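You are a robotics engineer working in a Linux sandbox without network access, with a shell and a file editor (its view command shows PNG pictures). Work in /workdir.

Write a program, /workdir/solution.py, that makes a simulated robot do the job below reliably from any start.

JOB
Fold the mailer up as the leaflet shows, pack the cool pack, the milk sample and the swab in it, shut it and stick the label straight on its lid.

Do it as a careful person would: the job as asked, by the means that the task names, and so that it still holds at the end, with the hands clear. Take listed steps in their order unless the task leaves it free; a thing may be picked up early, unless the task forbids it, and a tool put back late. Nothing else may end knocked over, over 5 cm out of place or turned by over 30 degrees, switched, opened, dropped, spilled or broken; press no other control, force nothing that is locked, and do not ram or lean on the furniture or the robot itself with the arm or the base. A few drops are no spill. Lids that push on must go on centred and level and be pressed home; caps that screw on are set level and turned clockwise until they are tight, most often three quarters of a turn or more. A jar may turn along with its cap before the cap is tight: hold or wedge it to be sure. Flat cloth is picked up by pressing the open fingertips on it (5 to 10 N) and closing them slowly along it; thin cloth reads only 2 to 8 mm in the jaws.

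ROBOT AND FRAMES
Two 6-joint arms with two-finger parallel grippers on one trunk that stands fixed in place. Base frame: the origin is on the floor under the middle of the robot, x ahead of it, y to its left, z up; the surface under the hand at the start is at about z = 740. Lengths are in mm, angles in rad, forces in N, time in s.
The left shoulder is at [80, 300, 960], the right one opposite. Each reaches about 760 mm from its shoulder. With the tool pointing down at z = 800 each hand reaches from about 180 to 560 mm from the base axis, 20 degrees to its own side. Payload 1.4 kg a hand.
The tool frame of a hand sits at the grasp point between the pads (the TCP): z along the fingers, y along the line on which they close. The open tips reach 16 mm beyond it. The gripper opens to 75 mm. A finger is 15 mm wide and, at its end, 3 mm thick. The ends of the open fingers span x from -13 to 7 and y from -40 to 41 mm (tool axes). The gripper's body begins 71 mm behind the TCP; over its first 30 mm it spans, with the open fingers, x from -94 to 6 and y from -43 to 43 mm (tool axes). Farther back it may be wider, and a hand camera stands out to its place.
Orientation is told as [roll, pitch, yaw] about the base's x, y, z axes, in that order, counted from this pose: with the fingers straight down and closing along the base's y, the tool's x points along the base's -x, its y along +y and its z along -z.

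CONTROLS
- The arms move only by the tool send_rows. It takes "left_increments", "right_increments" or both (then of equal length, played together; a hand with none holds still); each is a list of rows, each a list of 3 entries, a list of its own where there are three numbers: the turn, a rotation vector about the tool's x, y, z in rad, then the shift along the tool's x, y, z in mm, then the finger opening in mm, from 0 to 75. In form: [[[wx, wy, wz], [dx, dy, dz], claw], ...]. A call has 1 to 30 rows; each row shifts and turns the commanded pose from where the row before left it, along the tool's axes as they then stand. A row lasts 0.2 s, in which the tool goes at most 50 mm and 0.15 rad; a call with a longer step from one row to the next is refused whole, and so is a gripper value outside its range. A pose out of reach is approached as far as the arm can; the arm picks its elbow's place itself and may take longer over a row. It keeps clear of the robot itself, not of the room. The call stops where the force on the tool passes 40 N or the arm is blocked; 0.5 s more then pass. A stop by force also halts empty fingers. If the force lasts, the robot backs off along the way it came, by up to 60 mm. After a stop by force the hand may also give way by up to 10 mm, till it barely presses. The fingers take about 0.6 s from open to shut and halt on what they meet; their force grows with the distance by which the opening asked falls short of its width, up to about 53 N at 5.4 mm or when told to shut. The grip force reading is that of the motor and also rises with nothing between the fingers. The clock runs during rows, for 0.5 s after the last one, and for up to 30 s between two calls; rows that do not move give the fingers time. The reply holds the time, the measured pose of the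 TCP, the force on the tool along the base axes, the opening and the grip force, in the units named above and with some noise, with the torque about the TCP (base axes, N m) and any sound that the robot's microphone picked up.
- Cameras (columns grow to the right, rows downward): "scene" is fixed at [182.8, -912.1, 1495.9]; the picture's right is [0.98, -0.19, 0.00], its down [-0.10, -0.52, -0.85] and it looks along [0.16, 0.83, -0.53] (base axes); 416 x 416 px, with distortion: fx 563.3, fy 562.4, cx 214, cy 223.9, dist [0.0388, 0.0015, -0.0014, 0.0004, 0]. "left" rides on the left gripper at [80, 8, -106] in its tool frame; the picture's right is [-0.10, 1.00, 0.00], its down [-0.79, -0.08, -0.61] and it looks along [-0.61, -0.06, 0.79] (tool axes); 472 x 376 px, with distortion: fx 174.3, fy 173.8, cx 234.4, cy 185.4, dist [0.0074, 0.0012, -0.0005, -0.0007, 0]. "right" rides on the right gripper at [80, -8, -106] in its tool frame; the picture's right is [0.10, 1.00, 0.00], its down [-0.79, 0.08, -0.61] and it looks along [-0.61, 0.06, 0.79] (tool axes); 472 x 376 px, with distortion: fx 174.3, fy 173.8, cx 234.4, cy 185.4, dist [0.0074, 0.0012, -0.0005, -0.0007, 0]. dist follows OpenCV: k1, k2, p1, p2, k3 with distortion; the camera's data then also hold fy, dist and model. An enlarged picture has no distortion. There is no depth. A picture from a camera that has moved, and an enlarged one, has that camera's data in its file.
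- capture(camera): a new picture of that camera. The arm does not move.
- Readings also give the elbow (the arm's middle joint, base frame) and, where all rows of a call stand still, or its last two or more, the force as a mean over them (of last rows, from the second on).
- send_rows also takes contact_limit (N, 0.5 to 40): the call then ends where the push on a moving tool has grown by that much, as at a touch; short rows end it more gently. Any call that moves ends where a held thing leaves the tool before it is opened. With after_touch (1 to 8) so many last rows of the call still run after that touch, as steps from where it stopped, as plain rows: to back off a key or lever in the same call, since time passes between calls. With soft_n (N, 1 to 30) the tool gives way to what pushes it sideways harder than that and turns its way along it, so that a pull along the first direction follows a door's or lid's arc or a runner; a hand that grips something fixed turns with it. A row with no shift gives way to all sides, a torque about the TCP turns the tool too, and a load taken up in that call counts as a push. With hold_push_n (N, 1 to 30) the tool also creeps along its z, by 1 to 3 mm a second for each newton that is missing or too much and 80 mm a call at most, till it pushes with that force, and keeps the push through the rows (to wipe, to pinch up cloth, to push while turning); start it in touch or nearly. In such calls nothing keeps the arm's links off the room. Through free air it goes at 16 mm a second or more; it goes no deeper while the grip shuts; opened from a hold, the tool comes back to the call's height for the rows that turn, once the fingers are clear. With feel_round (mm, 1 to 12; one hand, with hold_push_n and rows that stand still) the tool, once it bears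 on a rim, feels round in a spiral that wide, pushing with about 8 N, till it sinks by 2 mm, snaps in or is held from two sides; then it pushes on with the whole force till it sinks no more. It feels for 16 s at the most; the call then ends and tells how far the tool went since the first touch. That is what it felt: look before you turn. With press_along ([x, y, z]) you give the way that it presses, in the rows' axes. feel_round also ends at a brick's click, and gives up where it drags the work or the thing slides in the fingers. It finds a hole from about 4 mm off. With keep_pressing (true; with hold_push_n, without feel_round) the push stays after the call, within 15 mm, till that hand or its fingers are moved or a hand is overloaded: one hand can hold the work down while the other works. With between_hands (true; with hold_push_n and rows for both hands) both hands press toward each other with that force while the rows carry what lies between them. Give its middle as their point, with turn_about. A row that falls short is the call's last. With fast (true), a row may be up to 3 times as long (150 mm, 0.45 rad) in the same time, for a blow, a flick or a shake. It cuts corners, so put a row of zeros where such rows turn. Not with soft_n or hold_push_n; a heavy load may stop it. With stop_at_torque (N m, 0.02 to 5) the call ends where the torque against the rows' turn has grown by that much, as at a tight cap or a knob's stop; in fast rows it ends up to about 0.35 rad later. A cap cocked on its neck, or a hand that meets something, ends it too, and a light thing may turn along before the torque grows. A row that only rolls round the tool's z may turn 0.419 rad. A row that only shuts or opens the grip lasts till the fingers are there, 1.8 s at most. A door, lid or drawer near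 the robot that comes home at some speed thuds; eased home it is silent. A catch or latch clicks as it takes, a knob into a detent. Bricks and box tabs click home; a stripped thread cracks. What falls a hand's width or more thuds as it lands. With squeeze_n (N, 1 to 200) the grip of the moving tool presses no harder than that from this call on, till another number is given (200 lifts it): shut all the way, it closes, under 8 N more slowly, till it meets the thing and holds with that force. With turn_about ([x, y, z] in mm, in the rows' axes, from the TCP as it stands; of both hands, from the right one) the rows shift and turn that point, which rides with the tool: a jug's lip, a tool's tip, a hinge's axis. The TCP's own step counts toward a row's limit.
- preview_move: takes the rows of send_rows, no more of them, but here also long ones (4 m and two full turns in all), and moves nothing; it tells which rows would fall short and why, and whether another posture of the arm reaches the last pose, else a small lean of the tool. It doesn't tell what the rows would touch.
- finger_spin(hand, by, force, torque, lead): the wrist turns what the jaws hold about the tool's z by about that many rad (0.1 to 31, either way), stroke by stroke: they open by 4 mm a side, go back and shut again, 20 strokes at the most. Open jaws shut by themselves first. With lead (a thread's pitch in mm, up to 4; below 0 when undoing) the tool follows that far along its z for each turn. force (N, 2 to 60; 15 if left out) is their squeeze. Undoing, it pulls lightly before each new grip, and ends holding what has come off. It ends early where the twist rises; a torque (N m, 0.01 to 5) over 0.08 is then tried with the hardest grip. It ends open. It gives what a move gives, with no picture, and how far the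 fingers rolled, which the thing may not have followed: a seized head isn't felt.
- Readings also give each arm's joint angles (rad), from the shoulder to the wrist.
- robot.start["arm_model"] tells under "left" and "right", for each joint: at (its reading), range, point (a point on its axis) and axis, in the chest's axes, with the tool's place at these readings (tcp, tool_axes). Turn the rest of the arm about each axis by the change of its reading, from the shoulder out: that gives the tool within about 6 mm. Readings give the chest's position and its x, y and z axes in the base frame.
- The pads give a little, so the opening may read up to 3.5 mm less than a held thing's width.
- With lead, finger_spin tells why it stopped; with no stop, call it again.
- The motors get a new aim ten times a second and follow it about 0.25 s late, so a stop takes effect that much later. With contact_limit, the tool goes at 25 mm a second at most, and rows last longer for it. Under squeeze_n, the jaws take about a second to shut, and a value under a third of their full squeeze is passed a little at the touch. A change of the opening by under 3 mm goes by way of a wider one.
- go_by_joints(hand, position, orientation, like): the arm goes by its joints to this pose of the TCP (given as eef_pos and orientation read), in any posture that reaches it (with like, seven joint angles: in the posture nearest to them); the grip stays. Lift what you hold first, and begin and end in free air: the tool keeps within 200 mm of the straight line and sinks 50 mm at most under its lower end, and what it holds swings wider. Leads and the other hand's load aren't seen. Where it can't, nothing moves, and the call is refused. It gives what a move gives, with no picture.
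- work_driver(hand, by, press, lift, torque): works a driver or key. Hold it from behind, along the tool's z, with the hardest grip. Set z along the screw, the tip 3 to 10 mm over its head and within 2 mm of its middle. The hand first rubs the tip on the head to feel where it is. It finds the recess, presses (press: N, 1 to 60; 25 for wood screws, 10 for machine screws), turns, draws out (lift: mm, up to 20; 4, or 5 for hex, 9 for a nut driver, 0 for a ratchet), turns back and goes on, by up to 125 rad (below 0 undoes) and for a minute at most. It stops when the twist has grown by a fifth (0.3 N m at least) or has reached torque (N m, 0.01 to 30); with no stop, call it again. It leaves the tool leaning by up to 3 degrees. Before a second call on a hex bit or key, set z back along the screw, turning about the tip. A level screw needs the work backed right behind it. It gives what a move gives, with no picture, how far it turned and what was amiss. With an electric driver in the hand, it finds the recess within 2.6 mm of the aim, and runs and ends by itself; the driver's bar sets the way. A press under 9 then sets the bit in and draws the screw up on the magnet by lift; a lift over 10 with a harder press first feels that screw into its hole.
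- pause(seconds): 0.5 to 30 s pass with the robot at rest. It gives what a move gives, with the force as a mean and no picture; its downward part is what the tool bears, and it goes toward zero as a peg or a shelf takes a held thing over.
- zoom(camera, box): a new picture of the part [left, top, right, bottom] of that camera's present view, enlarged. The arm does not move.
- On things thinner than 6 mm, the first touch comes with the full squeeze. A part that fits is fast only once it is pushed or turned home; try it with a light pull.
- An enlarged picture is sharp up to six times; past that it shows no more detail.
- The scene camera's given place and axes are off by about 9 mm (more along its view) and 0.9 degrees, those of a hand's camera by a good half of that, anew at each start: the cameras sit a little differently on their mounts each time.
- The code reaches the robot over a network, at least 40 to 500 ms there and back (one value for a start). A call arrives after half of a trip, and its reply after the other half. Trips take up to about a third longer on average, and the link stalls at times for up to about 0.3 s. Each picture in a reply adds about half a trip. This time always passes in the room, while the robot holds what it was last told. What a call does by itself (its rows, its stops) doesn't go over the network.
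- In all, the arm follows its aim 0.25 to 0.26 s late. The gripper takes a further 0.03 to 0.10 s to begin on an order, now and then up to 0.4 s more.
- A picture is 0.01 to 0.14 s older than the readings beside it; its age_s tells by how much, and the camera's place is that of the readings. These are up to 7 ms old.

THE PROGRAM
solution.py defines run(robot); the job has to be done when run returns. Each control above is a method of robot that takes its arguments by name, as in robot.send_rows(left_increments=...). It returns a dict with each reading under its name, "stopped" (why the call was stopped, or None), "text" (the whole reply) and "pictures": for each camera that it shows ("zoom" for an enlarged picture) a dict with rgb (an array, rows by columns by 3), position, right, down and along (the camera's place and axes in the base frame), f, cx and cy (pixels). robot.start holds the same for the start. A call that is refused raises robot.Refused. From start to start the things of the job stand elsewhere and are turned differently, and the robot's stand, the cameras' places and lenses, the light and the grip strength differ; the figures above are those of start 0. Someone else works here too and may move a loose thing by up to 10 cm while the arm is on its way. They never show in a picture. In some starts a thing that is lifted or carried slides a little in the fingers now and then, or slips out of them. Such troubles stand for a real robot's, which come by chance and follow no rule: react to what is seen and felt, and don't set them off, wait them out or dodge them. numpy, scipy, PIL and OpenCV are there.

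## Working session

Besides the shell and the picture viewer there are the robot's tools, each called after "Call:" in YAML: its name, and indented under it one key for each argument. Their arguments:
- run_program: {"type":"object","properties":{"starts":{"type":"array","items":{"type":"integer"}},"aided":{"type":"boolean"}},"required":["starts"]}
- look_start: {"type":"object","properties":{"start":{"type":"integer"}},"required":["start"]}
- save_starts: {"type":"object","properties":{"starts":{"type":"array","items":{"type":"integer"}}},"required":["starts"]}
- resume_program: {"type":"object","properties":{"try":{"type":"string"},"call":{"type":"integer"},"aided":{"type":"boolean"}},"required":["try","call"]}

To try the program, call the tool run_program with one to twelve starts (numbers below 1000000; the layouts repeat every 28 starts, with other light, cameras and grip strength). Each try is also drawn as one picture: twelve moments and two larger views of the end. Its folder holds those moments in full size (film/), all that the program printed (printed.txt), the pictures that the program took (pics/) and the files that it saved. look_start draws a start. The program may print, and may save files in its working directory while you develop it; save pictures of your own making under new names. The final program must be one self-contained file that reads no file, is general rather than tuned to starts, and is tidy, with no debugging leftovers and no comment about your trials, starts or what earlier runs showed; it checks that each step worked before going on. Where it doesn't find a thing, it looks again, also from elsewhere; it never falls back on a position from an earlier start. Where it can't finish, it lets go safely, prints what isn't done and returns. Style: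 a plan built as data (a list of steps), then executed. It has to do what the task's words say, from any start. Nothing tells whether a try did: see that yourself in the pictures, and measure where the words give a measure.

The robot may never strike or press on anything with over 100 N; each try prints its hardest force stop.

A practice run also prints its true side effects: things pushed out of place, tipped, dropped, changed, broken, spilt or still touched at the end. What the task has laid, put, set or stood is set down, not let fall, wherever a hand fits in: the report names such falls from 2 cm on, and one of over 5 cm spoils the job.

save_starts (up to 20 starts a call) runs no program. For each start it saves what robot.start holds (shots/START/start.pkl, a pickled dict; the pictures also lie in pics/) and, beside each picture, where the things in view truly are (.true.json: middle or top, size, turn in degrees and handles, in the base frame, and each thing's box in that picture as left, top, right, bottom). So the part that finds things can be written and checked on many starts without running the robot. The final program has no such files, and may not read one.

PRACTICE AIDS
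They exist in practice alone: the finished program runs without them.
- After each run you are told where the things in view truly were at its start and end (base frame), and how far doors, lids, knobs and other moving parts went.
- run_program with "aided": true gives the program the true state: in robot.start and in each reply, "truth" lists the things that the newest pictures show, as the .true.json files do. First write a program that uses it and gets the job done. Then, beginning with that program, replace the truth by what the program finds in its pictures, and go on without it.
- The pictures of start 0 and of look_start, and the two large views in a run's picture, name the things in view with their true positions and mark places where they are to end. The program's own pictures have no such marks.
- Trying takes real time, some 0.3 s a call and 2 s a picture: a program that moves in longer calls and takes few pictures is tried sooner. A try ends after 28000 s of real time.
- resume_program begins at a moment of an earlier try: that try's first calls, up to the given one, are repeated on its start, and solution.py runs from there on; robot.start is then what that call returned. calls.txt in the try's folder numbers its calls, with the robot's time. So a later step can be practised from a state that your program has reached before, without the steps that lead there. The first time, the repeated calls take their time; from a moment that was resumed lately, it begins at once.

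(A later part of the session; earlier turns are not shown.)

```bash
cd /workdir; cat src/h_job*
```

```text
# ---------------------------------------------------------------- the steps

class Job(Hands):
    """The steps of the job.  Each goes on from what is seen, and raises Trouble unless it has worked."""

    def check(self, flap, least):
        self.look()
        if self.box.angles[flap] < least:
            raise Trouble(f"the {title(flap)} stands at only {self.box.angles[flap]:.0f} degrees")

    def rise(self, flap, u, v):
        """How high over the table a point of a flap is."""
        return apply(self.box.frame(flap), (u, v, 0))[2]

    def check_raised(self, flap, u, v):
        self.look()
        if self.rise(flap, u, v) < 12:
            raise Trouble(f"the {title(flap)} still lies on the table")

    def lift_front(self):
        if self.rise("front", -120, 0) < 12:
            self.press(self.left, vec(25, 5, 2.5), stance(-25, 10, 30), 16)
            self.expect("front", 18, 0, 45)
            self.prise(self.right, -U, vec(-59, -50, 0), 61, lambda lean: stance(90, -lean, -3))
            self.check_raised("front", -120, 0)

    def fold_front(self):
        def leaning(angle):
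            return stance(90, np.interp(angle, [20, 50, 110, 140], [-8, -11, -11, -5]), -np.clip((angle - 70) / 2.5, 0, 25))

        self.press(self.left, vec(38, 38, 2.5), stance(-50, 8, 26), 18)
        self.go(self.left, [At(push=-18 * UP - 4 * U)])
        self.crease(self.right, "front", (-106, -55), leaning, 151, 14,
                    grip_at=lambda angle: np.interp(angle, [35, 85], [72, 26]))
        for s in SIDES:
            self.expect(("front ear", s), -20, -50, 10)
        self.expect("front", 90, 10, 110, [{("front ear", s): ears for s in SIDES} for ears in (-28, -14, 0)])
        self.lift_off(self.right, 45)
        self.lift_off(self.left)
        self.check("front", 72)

    def fold_front_ear(self, s):
        arm, holder, ear = self.arm[s], self.arm[-s], ("front ear", s)
        self.press(holder, vec(30, -70 * s, 2.5), stance(20 * s, 0, -25 * s), 10)
        self.crease(arm, ear, (-97, 128 * s), lambda a: stance(s * np.interp(a, [0, 140], [55, -45]), 0, 12 * s), 154)
        self.lift_off(arm, 50)
        self.lift_off(holder)
        self.expect("front", self.box.angles["front"], 50, 110)
        self.check(ear, 79)

    def right_front(self):
        """Stands the front wall upright, which folding its ears has bent back."""
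        if self.box.angles["front"] < 85:
            self.press(self.left, vec(38, 38, 2.5), stance(-50, 8, 26), 12)
            self.crease(self.right, "front", (-106, -55), lambda a: stance(90, -11, -10), 97, 0, 0.5)
            self.expect("front", 88, 60, 110)
            self.lift_off(self.right, 45)
            self.lift_off(self.left)
            self.check("front", 83)

    def lift_back_ear(self, s):
        ear = ("back ear", s)
        if self.rise(ear, 85, 143.5 * s) < 12:
            self.press(self.arm[-s], vec(80, -15 * s, 2.5), stance(0, -10, -12 * s), 15)
            self.expect(ear, 22, 0, 45)
            self.prise(self.arm[s], V * s, vec(85, 87.6 * s, 0), 56, lambda lean: stance(0, 0, lean * s))
            self.check_raised(ear, 85, 143.5 * s)

    def fold_back_ear(self, s):
        arm, holder, ear = self.arm[s], self.arm[-s], ("back ear", s)
        self.press(holder, vec(80, -15 * s, 2.5), stance(0, -10, -12 * s), 15)
        self.crease(arm, ear, (85, 130.5 * s), lambda a: stance(0, -5, s * np.clip(a / 4, 3, 25)), 150, 13)
        self.lift_off(arm, 45)
        self.lift_off(holder)
        self.check(ear, 76)

    def expect_strip(self, s, likely, others):
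        """Notes the shape that a side's strip is likely to have, and those it may have instead."""
        self.box.angles.update(zip(strip(s), likely))
        self.unsure.update({name: [] for name in strip(s)})
        self.unsure["outer", s] = [dict(zip(strip(s), shape)) for shape in [likely] + others]

    def lift_side(self, s):
        flap = ("inner", s)
        if self.rise(flap, 0, 219.5 * s) < 12:
            self.press(self.arm[-s], vec(0, -20 * s, 2.5), stance(0, 0, -10 * s), 16)
            self.expect_strip(s, (0, 4, 18), STRIP_LIFTED)
            self.prise(self.arm[s], V * s, vec(0, 154.5 * s, 0), 65, lambda lean: stance(0, 0, lean * s))
            self.check_raised(flap, 0, 219.5 * s)

    def swing_back(self, s, start, end, lean):
        """Turns the back wall up by one of its ears, gripped firmly; the other hand hands it over."""
        arm, partner, ear = self.arm[s], self.arm[-s], ("back ear", s)

        def at(angle):
            F = self.box.bent({ear: 90, "back": angle}).frame(ear)
            return At(apply(F, (95, 124 * s, CARD / 2)), stance(0, lean + start - angle + 3 * s))

        self.pinch(arm, at(start).p, at(start).R, 32, 36)
        if partner.engaged:
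            self.shift_held(BOX_POSES)
            self.release(partner)
        self.go(arm, [at(a) for a in spaced(start, end, 4)[1:]] + [At(push=-2 * UP)], 8)
        self.box.angles.update({ear: 90, "back": end})

    def shift_held(self, needs):
        """While both hands hold the mailer, takes it to where these poses can be reached."""
        goal = self.work_place(needs)
        if goal is not self.box.place:
            grips = {arm: self.aimed(arm) for arm in self.arm.values()}
            self.rig.move({arm: [At(M[:3, 3], M[:3, :3]), At()] for arm, M in grips.items()}, goal, 6)
            self.box.place = goal

    def raise_back(self):
        """Leaves the left hand holding the back wall up by its ear."""
        lying = self.box.angles["back"] < 25
        self.make_ready(BACK_POSES if lying else BACK_POSES[-1:] + ROLL_POSES[-1])
        if lying:
            self.swing_back(-1, self.box.angles["back"], 45, np.clip((350 - self.box.place[0, 3]) / 2, 0, 30))
        self.swing_back(1, self.box.angles["back"], 90, 0)
        self.hold_back(90, 75, 12)
        self.expect("back", 88, 30, 100)

    def hold_back(self, back, ear, force):
        """Moves the left hand, which grips the back wall's ear, and presses the mailer down by it."""
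        flap, box = ("back ear", 1), self.box.bent({"back": back, ("back ear", 1): ear})
        M = box.frame(flap) @ inverse(self.box.frame(flap)) @ self.aimed(self.left)
        self.go(self.left, [At(M[:3, 3], M[:3, :3], push=-force * (UP + V / 6)), At()], 8)
        self.box = box

    def at_strip(self, s, out, z, tilt, grip=0, across=0, down=0):
        """A waypoint for the inner fingertip's leading corner, with the hand tilted outward."""
        R = about(U, -s * tilt) @ stance(0, np.interp(out, [125, 200], [-32, -5]))
        corner, push = R @ (6, -s * grip / 2, 0) * (0, 1, 1), -s * V * across - UP * down
        return At(vec(-8, out * s, z) - corner + push * (0.4, 0.4, 0.1), R, grip, push)

    def stand_strip(self, s):
        """Scoops a side's strip up, stands its wall upright and begins to bend the rest over it.

        The fingertip never slides down over a crease, in which it might catch.
        """
        arm, at, angles = self.arm[s], partial(self.at_strip, s), self.box.angles
        lying = angles["outer", s] < 20 and angles["top", s] < 28
        self.reach(arm, *at(232, 18, 25)[:2])
        self.expect_strip(s, STRIP_LOCKED, STRIP_LIFTED + STRIP_SPRUNG)
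        if lying:
            self.go(arm, [at(230, 5, 25), at(210, 6, 30, 0, 0.7), at(201, 27, 34, 0, 0.7), at(189, 49, 38, 0, 0.7),
                          at(171, 68, 42, 0, 0.7), at(146, 81, 45, 0, 0.7), at(122, 80, 45, 0, 0.7), At(), At()], 6)
            self.go(arm, [at(150, 76, 45), at(185, 55, 42), at(195, 25, 38)], 12)
        upright = at(94, 46, 45, 16, 1.8)
        self.go(arm, [at(185, 9, 35), at(160, 9, 35, 0, 0.5), at(128, 20, 42, 0, 0.7), at(107, 37, 45, 16, 1.2),
                      upright, At()], 8)
        self.box.place = self.box.place @ pose(V * np.clip(self.where(arm)[1, 3] - upright.p[1], -8, 8))
        self.go(arm, [at(93, 68, 45, 16, 1.5), at(90, 77, 45, 16, 2)], 8)
        self.go(arm, [at(84, 76, 45, 16, 3, 0.5), at(81, 70, 45, 17, 2.5, 2.5), at(81, 67, 45, 24, 2, 3)], 3)

    def roll_strip(self, s):
        """Rolls the strip down inside the wall.

        The weaker crease would take all the bending, so the inner finger goes down right
        beside the wall's top, while the outer one keeps the wall upright.
        """
        arm, at = self.arm[s], partial(self.at_strip, s)
        self.go(arm, [at(80, 59, 42, 24, 1.5, 6), at(79, 51, 32, 18, 1.5, 8)], 3)
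        self.rig.wait(4)
        with suppress(Trouble):
            self.go(arm, [at(70, 38, 14, 26, 1, 6), at(72, 24, 0, 24, 0, 6), at(76, 13, -3, 21, 0, 5), At(),
                          at(79, 11, -5, 16, 0, 5), at(82, 8, -5, 9, 0, 5), At(), At()], 10)

    def lock_strip(self, s, clicks):
        """Wipes down the double wall while pinching it, till its tabs click; then presses them home."""
        arm = self.arm[s]
        astride = self.rig.width(arm) > 9.5
        for lean, tightest, force in [(5, 9, 6), (8, 7, 10), (3, 5, 14), (5, 5, 10)]:
            if astride and self.rig.clicks < clicks:
                self.go(arm, [At(grip=21, push=NONE), At(vec(-8, 86.5 * s, 26), stance(0, -32, -lean * s))], 8)
                self.go(arm, [At(vec(-8, 87 * s, 23), push=-force * UP), At(vec(-8, 87 * s, 12), grip=tightest),
                              At(), At(), At(vec(-8, 87 * s, 7), grip=15), At()], 1.2)
        self.go(arm, [At(grip=22, push=NONE), At(vec(-8, 87 * s, 16), stance(0, -32)), At(vec(-8, 86 * s, 76))], 12)
        if self.rig.clicks >= clicks - 1:
            self.go(arm, [At(grip=3), At(), At(vec(-8, 85.5 * s, 67))], 5)
            self.go(arm, [At(vec(-8, 85.5 * s, 62), push=-16 * UP), At(), At()], 5)
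        self.lift_off(arm, 35)

    def close_side(self, s):
        """Rolls a side wall over its ears, while the other hand holds the mailer.

        The wall's top only fits in if the back wall doesn't lean inward.
        """
        holder, clicks = self.arm[-s], self.clicks_due.setdefault(s, self.rig.clicks + 2)

        def locked():
            return self.rig.clicks >= clicks and self.box.angles["outer", s] > 78

        if not locked():
            if s < 0:
                self.raise_back()
                self.look()
            else:
                self.make_ready(ROLL_POSES[1][:2])
                self.pinch(holder, vec(-61, -35, 38), stance(90, -6, -40))
                self.go(holder, [At(push=-6 * UP + V - U)])
            for attempt in range(ROUNDS):
                if s < 0 and attempt:
                    self.hold_back(90, 75, 12)
                self.stand_strip(s)
                if s < 0:
                    self.hold_back(86, 75, 0)
                self.roll_strip(s)
                self.lock_strip(s, clicks)
                self.expect_strip(s, STRIP_LOCKED if self.rig.clicks > clicks - 2 else STRIP_SPRUNG[-1], STRIP_SPRUNG)
                self.look()
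                if locked():
                    break
            if s < 0:
                self.hold_back(86, 100, 0)
            self.release(holder)
            self.expect("back", 85, 30, 100)
            self.check(("outer", s), 78)
        if self.rig.clicks < clicks - 1:
            raise Trouble("its tabs haven't clicked")
        self.box.angles.update(zip(strip(s), STRIP_LOCKED))

    def pack(self, name):
        """Puts an item in; one that lies awkwardly is first set down nearer, for another grip."""
        for spares in (self.spare_places(name, self.box.points()), []):
            goal = self.box.place @ PACKED[name]
            self.carry(name, [goal] + spares)
            if norm((self.items[name] - goal)[:3, 3]) < 1:
                place, score = fit_marks(self.look(), ITEMS[name].marks[:1], self.items[name], (6, 3))
                place = inverse(self.box.place) @ place
                if score > 0.2 and (abs(place[:2, 3]) < (40, 62)).all():
                    self.packed[name] = place
                    del self.items[name]
                    return
        raise Trouble(f"the {name} isn't in the box")

    def lid_stance(self, s):
        return stance(-90 * s, (90 - self.box.angles["back"] - self.box.angles["lid"]) * 1.4, 45 * s)

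    def fold_wing(self, s):
        arm, holder = self.arm[s], self.arm[-s]
        self.expect("lid", self.box.angles["lid"], -25, 40)
        self.pinch(holder, apply(self.box.frame("lid"), (218, -47 * s, CARD / 2)), self.lid_stance(-s), 70, 40)
        self.crease(arm, ("wing", s), (190, 120 * s),
                    lambda a: stance(-90 * s, np.interp(a, [0, 160], [15, -20]), 45 * s), 142, run_up=24)
        self.release(arm, 0, 50)
        self.release(holder, 40, 80)
        self.check(("wing", s), 72)

    def back_up(self, line):
        """Sets the right fingertips behind the back wall, so that the box can't slide away.

        Returns their waypoint for each force that they have to take.
        """
        R = stance(0, 22, -58)
        p = self.touching(self.right, self.box, "back", (103, line), R)
        self.reach(self.right, p + 20 * U, R)
        self.go(self.right, [At(p)], 6)
        return lambda force: At(p - 0.4 * force * U, push=-force * U)

    def back_off(self):
        self.go(self.right, [At(self.aimed(self.right)[:3, 3] + 20 * U, push=NONE)], 8)
        self.right.engaged = False

    def fold_tuck(self):
        arm, rest, peak = self.left, self.box.angles["tuck"], 86
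        grip = pose((260, 20, CARD / 2), self.box.frame("lid")[:3, :3].T @ self.lid_stance(1))
        backing = self.back_up(-8)

        def at(angle, force):
            M = self.box.bent({"tuck": angle}).frame("tuck") @ grip
            return At(M[:3, 3] + 0.4 * force * U, M[:3, :3], 0, force * U), backing(force)

        self.pinch(arm, *at(rest, 0)[0][:2], 65, 40)
        self.expect("tuck", 0.6 * peak, 0, 90)
        self.both(arm, self.right, [at(a, 0.4 + a / 90) for a in spaced(rest, peak, 6)] + [(At(), At())] * 25
                  + [at(a, 0) for a in spaced(peak, 0.6 * peak, 6)], 20)
        self.release(arm, 24, 65)
        self.back_off()
        self.expect("lid", self.box.angles["lid"], -25, 40)
        self.check("tuck", 38)

    def shut_lid(self):
        """Straddles the lid's front edge: one finger steers the tuck in, the other keeps the lid down."""
        arm, rest = self.left, self.box.angles["tuck"]
        shut = 180 - self.box.angles["back"]
        rise = shut - self.box.angles["lid"]

        def at(rise, tuck, spot, free, force, down):
            box = self.box.bent({"lid": shut - rise, "tuck": max(tuck, rest)})
            near = apply(box.frame("tuck" if spot > 235 else "lid"), (spot, LID_LINE, 0))
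            far = apply(box.frame("lid"), (203, LID_LINE, 0))
            lean = np.degrees(np.arctan2(near[2] - far[2], far[0] - near[0]))
            tilt = about(V, np.interp(free, [0, 1], [min(lean, -10), -10]))
            grip = np.interp(free, [0, 1], [norm(far - near), 66])
            p = near + tilt[:, 0] * grip / 2 if lean > -10 else far - tilt[:, 0] * grip / 2
            return At(p + 0.4 * force * U, tilt @ about(U, -25) @ stance(-90), grip, force * U - down * UP)

        keys = [(max(rise, 50) + 14, 0, 220, 0, 0, 0), (np.clip(rise, 50, 62), rest, 220, 0, 0, 0.7),
                (np.clip(rise, 50, 56), rest + 5, 250, 0, 0, 1), (50, max(70, rest + 10), 273, 0, 0.3, 1.5),
                (45, max(80, rest + 15), 273, 0, 1.5, 1), (41, 95, 273, 0, 2.5, 1), (39, 108, 273, 0, 3.5, 1),
                (30, 109, 273, 0, 3.5, 1), (23, 106, 273, 0, 2.5, 2), (20, 104, 273, 1, 0, 2),
                (10, 100, 273, 1, 0, 3), (0, 95, 273, 1, 0, 5), (-3, 92, 273, 1, 0, 9)]
        keys = [key for a, b in zip(keys, keys[1:]) for key in np.linspace(a, b, 4)[:-1]] + keys[-1:]
        self.press(self.right, vec(-42, -84, 63), stance(0, 0, -50), 14)
        self.go(self.right, [At(push=-14 * UP + 1.5 * U)])
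        self.reach(arm, *at(*keys[0])[:3])
        self.expect("lid", shut - keys[9][0], -10, 105)
        self.expect("tuck", keys[9][1], 40, 110)
        self.go(arm, [at(*key) for key in keys[:10]], 8)
        self.go(self.right, [At(vec(-42, -84, 66), push=NONE), At(vec(-42, -125, 85))], 8)
        backing = self.back_up(LID_LINE)
        self.box.angles.update(lid=shut, tuck=85)
        self.both(arm, self.right, [(at(*key), backing(key[4])) for key in keys[10:]], 8)
        self.rig.wait(3)
        self.back_off()
        self.lift_off(arm, 50)
        self.check("lid", shut - 8)

    def label_stance(self):
        """The pinch on the label's free end, with the camera on the side that leaves the arm more room."""
        def room(R):
            return min(self.right.slack(self.right.posture(self.label @ pose(p, R)), 36).min()
                       for p in (vec(-29, 0, 2) - 35 * R[:, 2], vec(15, 0, 90)))

        usual, other = (about(V, -40) @ stance(yaw) for yaw in (90, -90))
        return usual if room(usual) > min(room(other), 2) else other

    def stick_label(self):
        arm, rig, start, end = self.right, self.rig, vec(-29, 0, 2), vec(-35, -13, 63)
        self.label = self.inspect(arm, "label", self.label)
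        R, slope = self.label_stance(), vec(1 - cos(55), 0, sin(55))
        self.make_ready(poses((-1, end + 17 * slope, R, 10), (-1, end + 77 * slope + 22 * UP, R, 0),
                              (-1, end + vec(-55, 0, 30), R, 10), (1, (-33, -13, 61), stance(-90, 0, 25), 0)))
        self.travel(arm, self.label @ pose(start - 35 * R[:, 2], R), 36)
        arm.engaged = True
        rig.move({arm: [At(start), At(), At(vec(-25, 0, 15), grip=14), At(grip=0), At(), At(), At()]}, self.label, 5)
        rig.move({arm: [At(vec(-32, 0, 0) + far * slope) for far in spaced(20, 110, 10)]}, self.label, 5)
        arm.load = lattice((0, -30, 0), (80, 30, 0), 10).reshape(-1, 3) @ about(V, 65).T @ R
        path = [At(end + far * slope) for far in spaced(77, 17, 6)] + [At(push=-UP)]
        self.reach(arm, path[0].p + 22 * UP, R)
        self.go(arm, path, 5)
        arm.load = NO_POINTS
        self.press(self.left, vec(10, -13, 62), stance(-90, 12, 35), 8)
        p = self.aimed(arm)[:3, 3]
        self.go(arm, [At(grip=10), At(), At(), At(p - 12 * U - 3 * UP), At(p - 30 * U - 3 * UP), At(p - 60 * U + 20 * UP)], 4)
        arm.engaged = False
        self.lift_off(self.left)
        self.press(self.left, vec(-33, -13, 61), stance(-90, 0, 25), 8)
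        self.lift_off(self.left)
        if self.label_print()[0] < 0.04:
            raise Trouble("the label isn't on the lid")

    def label_print(self):
        return np.mean([find_print(view, self.box.place @ pose((0, -13, 63))) for view in self.look()], axis=0)

    def check_label(self):
        if abs(askew := self.label_print()[1]) > 8:
            raise Trouble(f"the label is {abs(askew):.0f} degrees askew")

    def stand_back(self):
        self.let_go()
        for arm in self.arm.values():
            with suppress(Trouble):
                self.park(arm)

    def perform(self, step):
        """Does a step, and after a mishap looks again and does it anew.  Tells whether it worked."""
        for attempt in range(TRIES):
            try:
                if attempt and self.leaflet is not None:
                    self.let_go()
                    self.look(far=32)
                if step.needs:
                    self.make_ready(step.needs)
                step.action(self, *step.arguments)
                return True
            except Trouble as trouble:
                print(f"Trying to {step.words}: {trouble}.")
        return False
```

```bash
cd /workdir; cat src/g_hands*; cat src/c_mailer*
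```

```text
# ---------------------------------------------------------------- handling

def together(*entries):
    """Poses that the hands take at one time: (side, fingertips' place, stance, opening), in the mailer's frame."""
    return [[(side, pose(p, R), grip) for side, p, R, grip in entries]]


def poses(*entries):
    """Poses that the hands take one after the other."""
    return [together(entry)[0] for entry in entries]


WORK_PLACES = sorted(lattice((280, -30, -15), (460, 135, 45), 5)[::2, ::3].reshape(-1, 3).tolist(),
                     key=lambda p: abs(p[0] - 375) / 6 + abs(p[1] - 10) / 10 + abs(p[2]))
OUTER, INNER = 1, -1
SLIDE_LOSS, SLIDE_PLAY = 0.11, 3   # the mailer lags behind the fingers by this share of its way and these mm
LID_LINE = -52   # where the lid is pushed: near the wall by which the box is held
SPARE_PLACES = lattice((260, 200), (560, 400), 20).reshape(-1, 2)


class Hands(Bench):
    """Ways of pressing, lifting, folding, sliding and carrying; places are in the mailer's frame."""

    def where(self, arm):
        return inverse(self.box.place) @ self.rig.tip(arm)

    def aimed(self, arm):
        return inverse(self.box.place) @ arm.aim

    def go(self, arm, path, step=30):
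        self.rig.move({arm: path}, self.box.place, step)

    def both(self, first, second, pairs, step):
        self.rig.move(dict(zip((first, second), zip(*pairs))), self.box.place, step)

    def reach(self, arm, p, R, grip=0):
        self.travel(arm, self.box.place @ pose(p, R), grip)
        arm.engaged = True

    def press(self, arm, p, R, force):
        """Sets the shut fingertips on p and presses down."""
        self.reach(arm, p + 14 * UP, R)
        self.go(arm, [At(p), At(p - 2 * UP, push=-force * UP)], 6)

    def lift_off(self, arm, height=25):
        p = self.aimed(arm)[:3, 3]
        self.go(arm, [At(p + 2 * UP, push=NONE), At(p + height * UP)], 15)
        arm.engaged = False

    def pinch(self, arm, p, R, depth=35, grip=26):
        """Grips a panel from its edge."""
        self.reach(arm, p - depth * R[:, 2], R, grip)
        self.go(arm, [At(p), At(grip=0), At(), At(), At()], 10)
        if self.rig.width(arm) < 0.8:
            raise Trouble(f"the {arm.name} hand missed the card")

    def release(self, arm, grip=24, depth=40):
        """Opens the fingers and draws them back along themselves."""
        M = self.aimed(arm)
        self.go(arm, [At(grip=grip, push=NONE), At(), At(), At(M[:3, 3] - depth * M[:3, 2] + 10 * UP)], 12)
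        arm.engaged = False

    def let_go(self):
        """Frees both hands from whatever they are at; the one that holds the card comes last."""
        for arm in sorted(self.arm.values(), key=lambda arm: (arm.grip == 0, self.rig.width(arm) > 0.8)):
            if arm.engaged:
                arm.load, width = NO_POINTS, self.rig.width(arm)
                with suppress(Trouble):
                    if arm.grip:
                        self.go(arm, [At(grip=min(width + 16, 75), push=NONE), At(), At()])
                        self.lift_off(arm, 70)
                    else:
                        self.release(arm, min(width + 16, 75) if width > 0.8 else 0, 50)
                arm.engaged = False

    # ------------------------------------------------------------ folding

    def settle(self, arm, p, along):
        """Makes up for what the soft arm has fallen short of p along a direction."""
        for _ in range(2):
            short = (p - self.where(arm)[:3, 3]) @ along
            if short < 1:
                break
            self.go(arm, [At(self.aimed(arm)[:3, 3] + along * min(short, 8)), At()], 6)

    def prise(self, arm, out, hinge, reach, stance_at):
        """Lifts an edge off the table: a finger thrusts flat against it and rises with it.

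        A lift that slips still leaves the edge a little higher, for a deeper bite at the next.
        """
        holder = self.arm[-arm.side]
        weight = holder.push @ self.box.place[:3, :3]

        def at(angle, down=0):
            force = np.interp(angle, [27, 50], [10, 4.5])
            p = centre + reach * (out * cos(angle) + UP * sin(angle)) - 0.45 * force * out
            push = -out * force - UP * max(force * (sin(angle) - 0.2), down)
            return At(p, push=push), At(push=weight + 0.6 * force * out)

        def overshoot():
            return (self.aimed(arm) - self.where(arm))[:3, 3] @ out

        for grip, lean in ((0, 0), (60, 4), (0, -2), (60, 6), (0, 1)):
            R = stance_at(lean)
            centre = hinge - R[:, 1] * np.sign(R[:, 1] @ out) * (grip / 2 or -1)
            edge = centre + reach * out
            if not arm.engaged:
                self.reach(arm, edge + 7 * out + 20 * UP, R, grip)
            self.go(arm, [At(edge + 7 * out + 20 * UP, R, grip), At(), At(edge + 7 * out + UP),
                          At(edge + 5 * out, push=-6 * UP), At(edge, push=-2 * out - 4.5 * UP)], 5)
            self.both(arm, holder, [at(0, down) for down in (4.5, 3, 2, 2)], 8)
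            self.both(arm, holder, [at(angle) for angle in (0, 0.7, 1.5, *spaced(3, 30, 2.5), 30)], 8)
            if held := overshoot() < 15:
                self.both(arm, holder, [at(angle) for angle in (*spaced(33, 52, 3), 52, 52, 52)], 8)
                held = overshoot() < 8
            p = self.aimed(arm)[:3, 3]
            self.both(arm, holder, [(At(p + 8 * out, push=NONE), At(push=weight)),
                                    (At(vec(*(edge + 9 * out)[:2], p[2])), At())], 8)
            if held:
                break
        self.lift_off(holder)
        self.lift_off(arm, 15)

    def touching(self, arm, box, flap, spot, R, bite=0, grip=0, finger=OUTER):
        """Where the fingertips just bear on the outside of a flap; if they are open, one of them does.

        A flap that still slopes outward is pushed by its edge, which clings to the
        finger: the tips then keep bite below it.
        """
        panel, F = PANELS[flap], box.frame(flap)
        side = finger * np.sign(R[:, 1] @ panel.out)
        points = (arm.FINGERS[side, True] if grip else arm.fingers(0, fine=True)) @ R.T
        aside = -side * R[:, 1] * grip / 2
        if bite and F[:3, :3] @ panel.out @ panel.out > 0:
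            shift = (points[abs(points[:, 2] - bite) < 1.2] @ -panel.out).max()
            return apply(F, vec(*spot, 0) + panel.out * bite) - UP * bite + panel.out * shift + aside
        p = apply(F, (*spot, 0))
        points = apply(inverse(F), p + points)
        return p - F[:3, 2] * points[within(panel.outline, points), 2].max() + aside

    def bearing(self, arm, flap, angle, spot, R, grip, rest, bite):
        """The waypoint that holds a flap at this angle against its crease."""
        panel, box = PANELS[flap], self.box.bent({flap: angle})
        F = box.frame(flap)[:3, :3]
        sprung = 0 if rest is None else np.clip(angle - rest + 4, 0, 10 + 0.36 * angle)
        force = CREASE_STIFFNESS * panel.crease * sprung / ((vec(*spot, 0) - panel.hinge) @ panel.out)
        push = force * F @ (UP - panel.out * (np.interp(angle, [30, 70, 90], [2, 1, 0]) if bite else 0))
        return At(self.touching(arm, box, flap, spot, R, bite, grip) + push * (0.4, 0.4, 0.1), R, grip, push)

    def crease(self, arm, flap, spot, stance_at, peak, bite=0, dwell=6, run_up=9, grip_at=lambda angle: 0):
        """Pushes a flap round to peak, holds it there and lets it spring back."""
        rest = self.box.angles[flap]
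        start, sprung = max(rest, 18) if bite else rest, max(0.6 * peak, min(rest, peak))

        def at(angle, loaded=True):
            return self.bearing(arm, flap, angle, spot, stance_at(angle), grip_at(angle), rest if loaded else None, bite)

        first = at(start, False)
        back = PANELS[flap].out if bite and rest < 90 else -self.box.frame(flap)[:3, 2]
        self.reach(arm, first.p + run_up * back + UP * max(14 - first.p[2], 0), first.R, first.grip)
        self.expect(flap, sprung, -30, sprung + 22)
        self.go(arm, [At(first.p + 9 * back), first] + [at(a) for a in spaced(start, peak, 8)[1:]] + [At()], 8)
        self.settle(arm, at(peak).p, unit(at(peak).push))
        self.rig.wait(dwell)
        self.go(arm, [at(a, False) for a in spaced(peak, max(peak * 0.55 - 12, rest - 5), 12)], 12)

    # ------------------------------------------------------------ sliding the mailer

    def fixture_gap(self):
        """A measure of how far the mailer, as it is folded now, would be from the leaflet and the feeder."""
        footprint, things = self.box.footprint(40), self.fixtures()
        things = cKDTree(things[things[:, 2] < TABLE + 15, :2])
        return lambda place: min(things.query(apply(place, footprint)[:, :2], distance_upper_bound=30)[0].min(), 30)

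    def work_place(self, needs):
        """Where the mailer should lie for the hands to take these poses: where it is, if that will do."""
        gap, lying, things = self.fixture_gap(), self.box.footprint(8), cKDTree(self.fixtures())

        def margins(place):
            yield (apply(place, lying)[:, 0].min() - self.edge) / 4
            yield gap(place) - 10
            for moment in needs:
                links = None
                for s, tip, grip in moment:
                    arm, tip = self.arm[s], place @ tip
                    yield arm.slack(arm.joints(tip @ inverse(TCP_TO_TIP)), grip).min()
                    yield arm.gap(tip, grip, things) - 12
                    if links is not None:
                        yield (arm.link_gap(tip, links) - LINK_GAP) / 2
                    links = arm.links(tip)

        best, most = self.box.place, min(margins(self.box.place)) + 3
        for place in (on_table(*numbers) for numbers in WORK_PLACES if most < 3):
            if all(margin > most + 0.5 for margin in margins(place)):
                best, most = place, min(margins(place))
        return best

    def slide_route(self, goal):
        """Places from here to goal, 20 degrees apart at most, that swerve round the fixtures."""
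        gap, start = self.fixture_gap(), self.box.place
        swerves = sorted(lattice((-150, -150, 0), (150, 150, 0), 10).reshape(-1, 3), key=norm)
        short, routes = wrap(heading(goal) - heading(start)), []
        for turn in (short, short - 360 * np.sign(short)) if abs(short) > 120 else (short,):
            route, cost = [], abs(turn)
            for t in np.linspace(0, 1, 2 + int(max(abs(turn) / 20, norm((goal - start)[:3, 3]) / 80)))[1:-1]:
                place = on_table(*(start + (goal - start) * t)[:2, 3], heading(start) + turn * t)
                swerve = next((swerve for swerve in swerves if gap(pose(swerve) @ place) > 16), swerves[-1])
                route, cost = route + [pose(swerve) @ place], cost + norm(swerve)
            routes.append((cost, route + [goal]))
        return min(routes, key=lambda found: found[0])[1]

    def slide_spot(self, s):
        """Where a hand presses on the mailer to slide it."""
        outer, lid = self.box.angles["outer", s], self.box.angles["lid"]
        if outer < 78:
            return vec(0, 106 * s if outer < 30 else 0, CARD) - 25 * U * (self.box.angles["back"] > 45)
        return vec(-40, 86 * s, 63) if lid < 80 else vec(0, 66 * s, 64)

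    def slide(self, route):
        """Slides the mailer through these places under two fingertips."""
        angles, yaw = self.box.angles, wrap(heading(blend(self.box.place, route[-1], 0.5)))
        turn, outward = about(UP, -yaw * (abs(yaw) > 35)), 14
        lean = np.interp(self.box.place[0, 3], [240, 320, 400, 540], [20, 0, 0, -20])
        if angles["back"] > 45 and angles["lid"] < 80:
            lean, outward = min(lean, 0) - 8, 36 if angles["wing", 1] > 20 else 14
        grips = {arm: pose(turn @ self.slide_spot(s), turn @ stance(0, lean, outward * s)) for s, arm in self.arm.items()}
        for arm, grip in grips.items():
            self.press(arm, grip[:3, 3] + UP, grip[:3, :3], 5)
        paths, places = {arm: [] for arm in grips}, [self.box.place] + route
        way = max(norm((places[-1] - places[-2]) @ grip[:, 3]) for grip in grips.values())
        places[-1] = blend(places[-2], places[-1], 1 + SLIDE_LOSS + SLIDE_PLAY / way)
        for here, there in zip(places, places[1:]):
            for arm, grip in grips.items():
                A, B = (here @ grip)[:3], (there @ grip)[:3]
                paths[arm] += [At(A[:, 3] - UP, push=3 * unit(B[:, 3] - A[:, 3]) - 5 * UP), At(B[:, 3] - UP, B[:, :3])]
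        self.rig.move({arm: path + [At(push=-4 * UP)] for arm, path in paths.items()}, step=8)
        self.box.place = route[-1]
        for arm in grips:
            self.lift_off(arm)
        self.look(far=32)

    def make_ready(self, needs):
        """Brings the mailer to where the hands can take these poses, with nothing in their way."""
        for slides in range(10):
            goal = self.work_place(needs)
            way, turn = norm((goal - self.box.place)[:3, 3]), abs(wrap(heading(goal) - heading(self.box.place)))
            route = self.slide_route(goal) if way + 2 * turn > 2 + 3 * slides else []
            self.clear_away([self.box.place] + route)
            if not route:
                return
            self.slide(route[:2] if turn > 45 else route)
        raise Trouble("the mailer won't slide to where it can be worked on")

    # ------------------------------------------------------------ carrying

    def clear_away(self, places):
        """Sets aside the items that would be in the way of the mailer at any of these places."""
        footprint = self.box.footprint(70)
        swept = np.vstack([apply(place, footprint) for place in places])

        def gap(name, place):
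            return cKDTree(swept[:, :2]).query(apply(place, ITEMS[name].points())[:, :2])[0].min()

        for name, place in list(self.items.items()):
            if gap(name, place) < 35:
                if better := [spare for spare in self.spare_places(name, swept) if gap(name, spare) > gap(name, place) + 15]:
                    self.carry(name, better)

    def spare_places(self, name, swept):
        """Free places for an item, well off the points swept; the best come first."""
        others = [apply(place, ITEMS[other].points()) for other, place in self.items.items() if other != name]
        swept, others = cKDTree(swept[:, :2]), cKDTree(np.vstack(others + [self.fixtures()])[:, :2])

        def cost(place):
            points = apply(place, ITEMS[name].points()[::4])[:, :2]
            gaps = swept.query(points)[0].min(), others.query(points)[0].min(), points[:, 0].min() - self.edge
            return (vec(65, 45, 25) - gaps).clip(0) @ (20, 100, 50) + place[1, 3] + abs(place[0, 3] - 400) / 2

        return sorted((on_table(x, y, 0) for x, y in SPARE_PLACES), key=cost)[:40]

    def grasp_for(self, name, goals):
        """The roomiest grip that takes an item from where it lies and sets it down at the first goal it can.

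        There is none if the item is out of reach.
        """
        item, arm, things = ITEMS[name], self.left, self.obstacles(name)
        tall = cKDTree(things[things[:, 2] > TABLE + 70])
        around = cKDTree(things[things[:, 2] > TABLE + 1])
        grasps, takes = item.grasps(), {}

        def tightness(tip, grip, rise, low, touching):
            path = [pose(UP * height) @ tip for height in (0, rise / 2, rise)]
            if not all(arm.reaches(M, 4, grip) for M in path[::2]):
                return np.inf
            gaps = vec(*(min(arm.gap(M, grip, near) for M in path) for near in (low, tall)))
            return ((10, 26) - gaps).clip(0).sum() + 8 * max(touching - gaps[0], 0)

        for least, goal in product((30, 80), goals):
            best, inside = None, cKDTree(things[things[:, 2] > goal[2, 3] + 1])
            for number, (grasp, cost) in enumerate(grasps):
                if cost < least and number not in takes:
                    takes[number] = cost + tightness(self.items[name] @ grasp, item.width + 20, 60, around, 7)
                for turn in item.turns if takes.get(number, np.inf) < least else ():
                    put = goal @ pose(R=about(UP, turn))
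                    total = takes[number] + tightness(put @ grasp, item.width + 8, 76, inside, 4)
                    if total < least:
                        best, least = (grasp, put), total - 0.5
            if best:
                return best
        if min(takes.values()) < np.inf:
            raise Trouble(f"there is no way to grip the {name}")

    def draw_near(self, name):
        """Drags an item that lies out of reach for a grip toward the arm, under the fingertips."""
        item, arm, place, things = ITEMS[name], self.left, self.items[name], self.obstacles(name)
        things, points = cKDTree(things[:, :2]), apply(place, item.points())
        bearing = np.degrees(np.arctan2(place[1, 3] - 300, place[0, 3] - 60))

        def room(way):
            return min(things.query((points + way * share)[:, :2])[0].min() for share in (0.3, 0.6, 1))

        way = max((about(UP, bearing + turn) @ (-70 * U) for turn in (0, -20, 20, -40, 40, -60, 60)),
                  key=lambda way: min(room(way), 15))
        top = place[:3, 3] + item.height * UP
        self.go_to_any(arm, [pose(top + 20 * UP, about(UP, bearing) @ stance(0, lean)) for lean in (-20, -30, -40)], 0)
        arm.engaged = True
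        self.rig.move({arm: [At(top), At(top - UP, push=-4 * UP), At(top + way - UP), At(push=NONE)]}, step=6)
        self.lift_off(arm)
        self.items[name] = pose(way) @ place

    def approach(self, name, goals):
        """Brings the open hand over an item, and makes sure from there that it still lies so."""
        item, arm = ITEMS[name], self.left
        for _ in range(4):
            self.items[name] = self.inspect(arm, name, self.items[name])
            if not (found := self.grasp_for(name, goals)):
                self.draw_near(name)
                continue
            grasp, put = found
            self.travel(arm, pose(60 * UP) @ self.items[name] @ grasp, item.width + 20)
            view = self.view(arm, apply(self.items[name], block(150, 110, 30, 60)))
            place, score = fit_marks([view], item.marks, self.items[name], (3, 2, 1))
            if score > 0.2 and norm((place - self.items[name])[:3, 3]) < 17:
                return grasp, put
        raise Trouble(f"the {name} isn't where it was seen")

    def holds(self, name):
        return abs(self.rig.width(self.left) - ITEMS[name].width) < 7

    def bring_over(self, name, grasp, goal):
        """Carries an item to above its goal, or else back to where it lay.  Tells which."""
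        for put in (goal, self.items[name]):
            rise = TABLE + (78 if put[2, 3] > TABLE + 1 else 20) - put[2, 3]
            with suppress(Trouble):
                self.travel(self.left, pose(rise * UP) @ put @ grasp, 0, but=name)
                break
        return put

    def carry(self, name, goals):
        """Picks an item up and sets it down at one of the goals; if it slips out, it is picked up anew."""
        item, arm, rig = ITEMS[name], self.left, self.rig
        for _ in range(4):
            grasp, put = self.approach(name, goals)
            take = self.items[name] @ grasp
            arm.engaged = True
            rig.move({arm: [At(take[:3, 3], take[:3, :3]), At(), At(grip=item.width), At(grip=0), At(), At(), At()]},
                     step=8, squeeze_n=25)
            grasp = grasp @ pose(U * (inverse(take) @ rig.tip(arm))[0, 3])
            rig.move({arm: [At(take[:3, 3] + 25 * UP)]}, step=12)
            if self.holds(name):
                arm.load = apply(inverse(grasp), item.points())
                put = self.bring_over(name, grasp, put)
            if delivered := self.holds(name):
                place = put @ grasp
                rig.move({arm: [At(place[:3, 3] + 8 * UP), At()]}, step=10)
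                short = (place - rig.tip(arm))[:3, 3] * (0.7, 0.7, 0)
                rig.move({arm: [At(place[:3, 3] + short, push=-3 * UP), At()]}, step=3)
                self.items[name] = put
            arm.load, here = NO_POINTS, arm.aim[:3, 3]
            rig.move({arm: [At(grip=item.width + 8, push=NONE), At(), At()]}, squeeze_n=200)
            rig.move({arm: [At(here + 20 * UP), At(vec(*here[:2], max(here[2] + 20, TABLE + 85)))]}, step=12)
            arm.engaged = False
            if delivered:
                return
        raise Trouble(f"the {name} keeps slipping")
# ---------------------------------------------------------------- the mailer

CARD = 2.8
CREASE_STIFFNESS = 0.026   # N mm for each mm of crease and each degree from its rest

Panel = namedtuple("Panel", "parent hinge out crease outline")


def mirrored(half):
    return half + [(u, -v) for u, v in reversed(half) if v]


def blank_panels():
    """Each panel as it lies in the flat blank; it folds up about hinge, across out."""
    notch = [(-109, 0), (-110.5, 5.5), (-114.5, 9.5), (-120, 11)]
    tuck_corner = [(273, 76), (281, 74.5), (288, 70), (292.5, 63), (294, 55)]
    panels = {
        "floor": (None, NONE, U, 0, mirrored([(-59, 90.6), (59, 90.6)])),
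        "front": ("floor", -59 * U, -U, 177, mirrored(notch + [(-120, 88.5), (-59, 88.5)])),
        "back": ("floor", 59 * U, U, 177, mirrored([(59, 88.5), (120, 88.5)])),
        "lid": ("back", 120 * U, U, 162, mirrored([(120, 81), (235, 81)])),
        "tuck": ("lid", 235 * U, U, 152, mirrored([(235, 76)] + tuck_corner))}
    ear = [(62, 87.6), (118, 87.6), (116, 119), (101.5, 143.5), (66, 143.5), (62, 139.5)]
    wing = [(124.5, 79.5), (126.5, 90), (131, 99), (141, 110), (156, 122), (175, 132.5),
            (213.5, 132.5), (231, 79.5)]
    for s in (1, -1):
        for name, parent, u, v, crease, outline in [
                ("front ear", "front", -90, 87.6, 56, [(-u, v) for u, v in ear]),
                ("back ear", "back", 90, 87.6, 56, ear),
                ("wing", "lid", 185, 79.5, 106, wing),
                ("outer", "floor", 0, 90.6, 122, [(-61, 90.6), (61, 90.6), (61, 151.3), (-61, 151.3)]),
                ("top", ("outer", s), 0, 151.3, 122, [(-59, 151.3), (59, 151.3), (57, 158.8), (-57, 158.8)]),
                ("inner", ("top", s), 0, 158.8, 114, [(-57, 158.8), (57, 158.8), (54, 219.5), (-54, 219.5)])]:
            panels[name, s] = (parent, vec(u, v * s, 0), V * s, crease, [(u, v * s) for u, v in outline])
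    return {name: Panel(parent, hinge + UP * CARD / 2, out, crease, np.array(outline, float))
            for name, (parent, hinge, out, crease, outline) in panels.items()}


PANELS = blank_panels()
NAMES = list(PANELS)


def lineage(name):
    """A panel and those whose folding moves it."""
    return [name] + lineage(PANELS[name].parent) if name else []


def offspring(name):
    """A panel and those that its folding moves."""
    return [other for other in NAMES if name in lineage(other)]


def strip(s):
    """The three panels that are rolled into the double wall on side s."""
    return [("outer", s), ("top", s), ("inner", s)]


# The folds in which a strip's three panels stay by themselves.
STRIP_LIFTED = [(0, top, inner) for top in range(0, 25, 4) for inner in (2, 12, 22) if top + inner < 36]
STRIP_SPRUNG = [(outer, *curl) for outer in range(5, 66, 5) for curl in ((15, 3), (30, 5), (42, 35), (50, 62))]
STRIP_LOCKED = (90, 90, 90)


def title(name):
    return name if isinstance(name, str) else ("left " if name[1] > 0 else "right ") + name[0]


def panel_points(outline, step=8):
    grid = lattice(outline.min(0) + step / 2, outline.max(0), step).reshape(-1, 2)
    rim = [spaced(a, b, step) for a, b in zip(outline, np.roll(outline, 1, 0))]
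    flat = np.vstack([grid[within(outline, grid)]] + rim)
    return np.c_[flat, np.full(len(flat), CARD / 2)]


def blank_chart():
    """The number of the panel at each millimetre of the flat blank, counted from (-300, -300)."""
    chart = np.full((601, 601), -1, np.int32)
    for number, panel in enumerate(PANELS.values()):
        cv2.fillPoly(chart, [(panel.outline[:, ::-1] + 300).round().astype(np.int32)], number)
    return chart


def panel_at(points, chart=blank_chart()):
    cells = (np.nan_to_num(points[..., :2]) + 300.5).clip(0, 600).astype(int)
    return chart[cells[..., 0], cells[..., 1]]


def blank_rims(step=7):
    """Points along the sides of all panels: the panel's number, the point and the way outward."""
    rims = []
    for number, panel in enumerate(PANELS.values()):
        for a, b in zip(panel.outline, np.roll(panel.outline, 1, 0)):
            out = unit(b - a)[::-1] * (1, -1)
            out = -out if within(panel.outline, np.array([(a + b) / 2 + out]))[0] else out
            count = int(norm(b - a) / step)
            rims += [(number, *(a + (b - a) * (i + 0.5) / count), CARD / 2, *out, 0) for i in range(count)]
    rims = np.array(rims)
    return rims[:, 0].astype(int), rims[:, 1:4], rims[:, 4:]


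# The edges that an eye can see: each one's panel, its point, the way across it in the
# eye's view, and whether it has something other than the mailer behind it.
Edges = namedtuple("Edges", "panel point across lone")


class Mailer:
    """Where the mailer lies, and how far each of its panels is folded."""

    POINTS = {name: panel_points(panel.outline) for name, panel in PANELS.items()}
    RIMS = blank_rims()
    MOVED_BY = np.array([[hinge in lineage(name) for hinge in NAMES] for name in NAMES])

    def __init__(self, place, angles=None):
        self.place = place
        self.angles = dict.fromkeys(PANELS, 0.0) | (angles or {})

    def bent(self, angles):
        return Mailer(self.place, self.angles | angles)

    def fold(self, name):
        panel = PANELS[name]
        R = about(cross(panel.out, UP), self.angles[name])
        return pose(panel.hinge - R @ panel.hinge, R)

    def frame(self, name):
        """Takes a point of the flat blank on this panel to the mailer's frame."""
        return self.frame(PANELS[name].parent) @ self.fold(name) if PANELS[name].parent else np.eye(4)

    def frames(self):
        """The frames of all panels, on the table."""
        frames = {None: self.place}
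        for name, panel in PANELS.items():
            frames[name] = frames[panel.parent] @ self.fold(name)
        return np.array([frames[name] for name in NAMES])

    def points(self, panels=NAMES):
        return np.vstack([apply(frame, self.POINTS[name]) for frame, name in zip(self.frames(), NAMES) if name in panels])

    def footprint(self, height):
        """Points of the mailer, in its own frame, that are lower than height."""
        points = apply(inverse(self.place), self.points()[::3])
        return points[points[:, 2] < height]

    def edges(self, eye, frames=None, panels=NAMES):
        frames = self.frames() if frames is None else frames
        chosen = np.isin(self.RIMS[0], [NAMES.index(name) for name in panels])
        panel, flat, out = (column[chosen] for column in self.RIMS)
        point, out = (np.einsum("nij,nj->ni", frames[panel, :3, :3], v) for v in (flat, out))
        point, normal = point + frames[panel, :3, 3], frames[panel, :3, 2]
        facing = (unit(eye - point) * normal).sum(1)
        point += normal * np.sign(facing)[:, None] * CARD / 2
        across = unit(cross(cross(normal, out), point - eye))
        across *= np.sign((across * out).sum(1))[:, None]
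        depths = depth_along(frames, eye, point + 3 * across)
        behind, depth = depths.argmin(0), depths.min(0)
        flush = (depth < 8) & ((frames[behind, :3, 2] * normal).sum(1) > cos(25))
        keep = (depth > -5) & ~flush & (abs(facing) > 0.12)
        return Edges(panel[keep], point[keep], across[keep], np.isinf(depth[keep]))


def depth_along(frames, eye, points):
    """For each panel and point: how far beyond the point the ray from eye meets the panel."""
    rays = unit(points - eye) @ frames[:, :3, :3]
    start = (eye - frames[:, None, :3, 3]) @ frames[:, :3, :3]
    far = (CARD / 2 - start[..., 2]) / (rays[..., 2] + 1e-12)
    met = (panel_at(start + far[..., None] * rays) == np.arange(len(frames))[:, None]) & (far > 0)
    return np.where(met, far - np.linalg.norm(points - eye, axis=1), np.inf)
```

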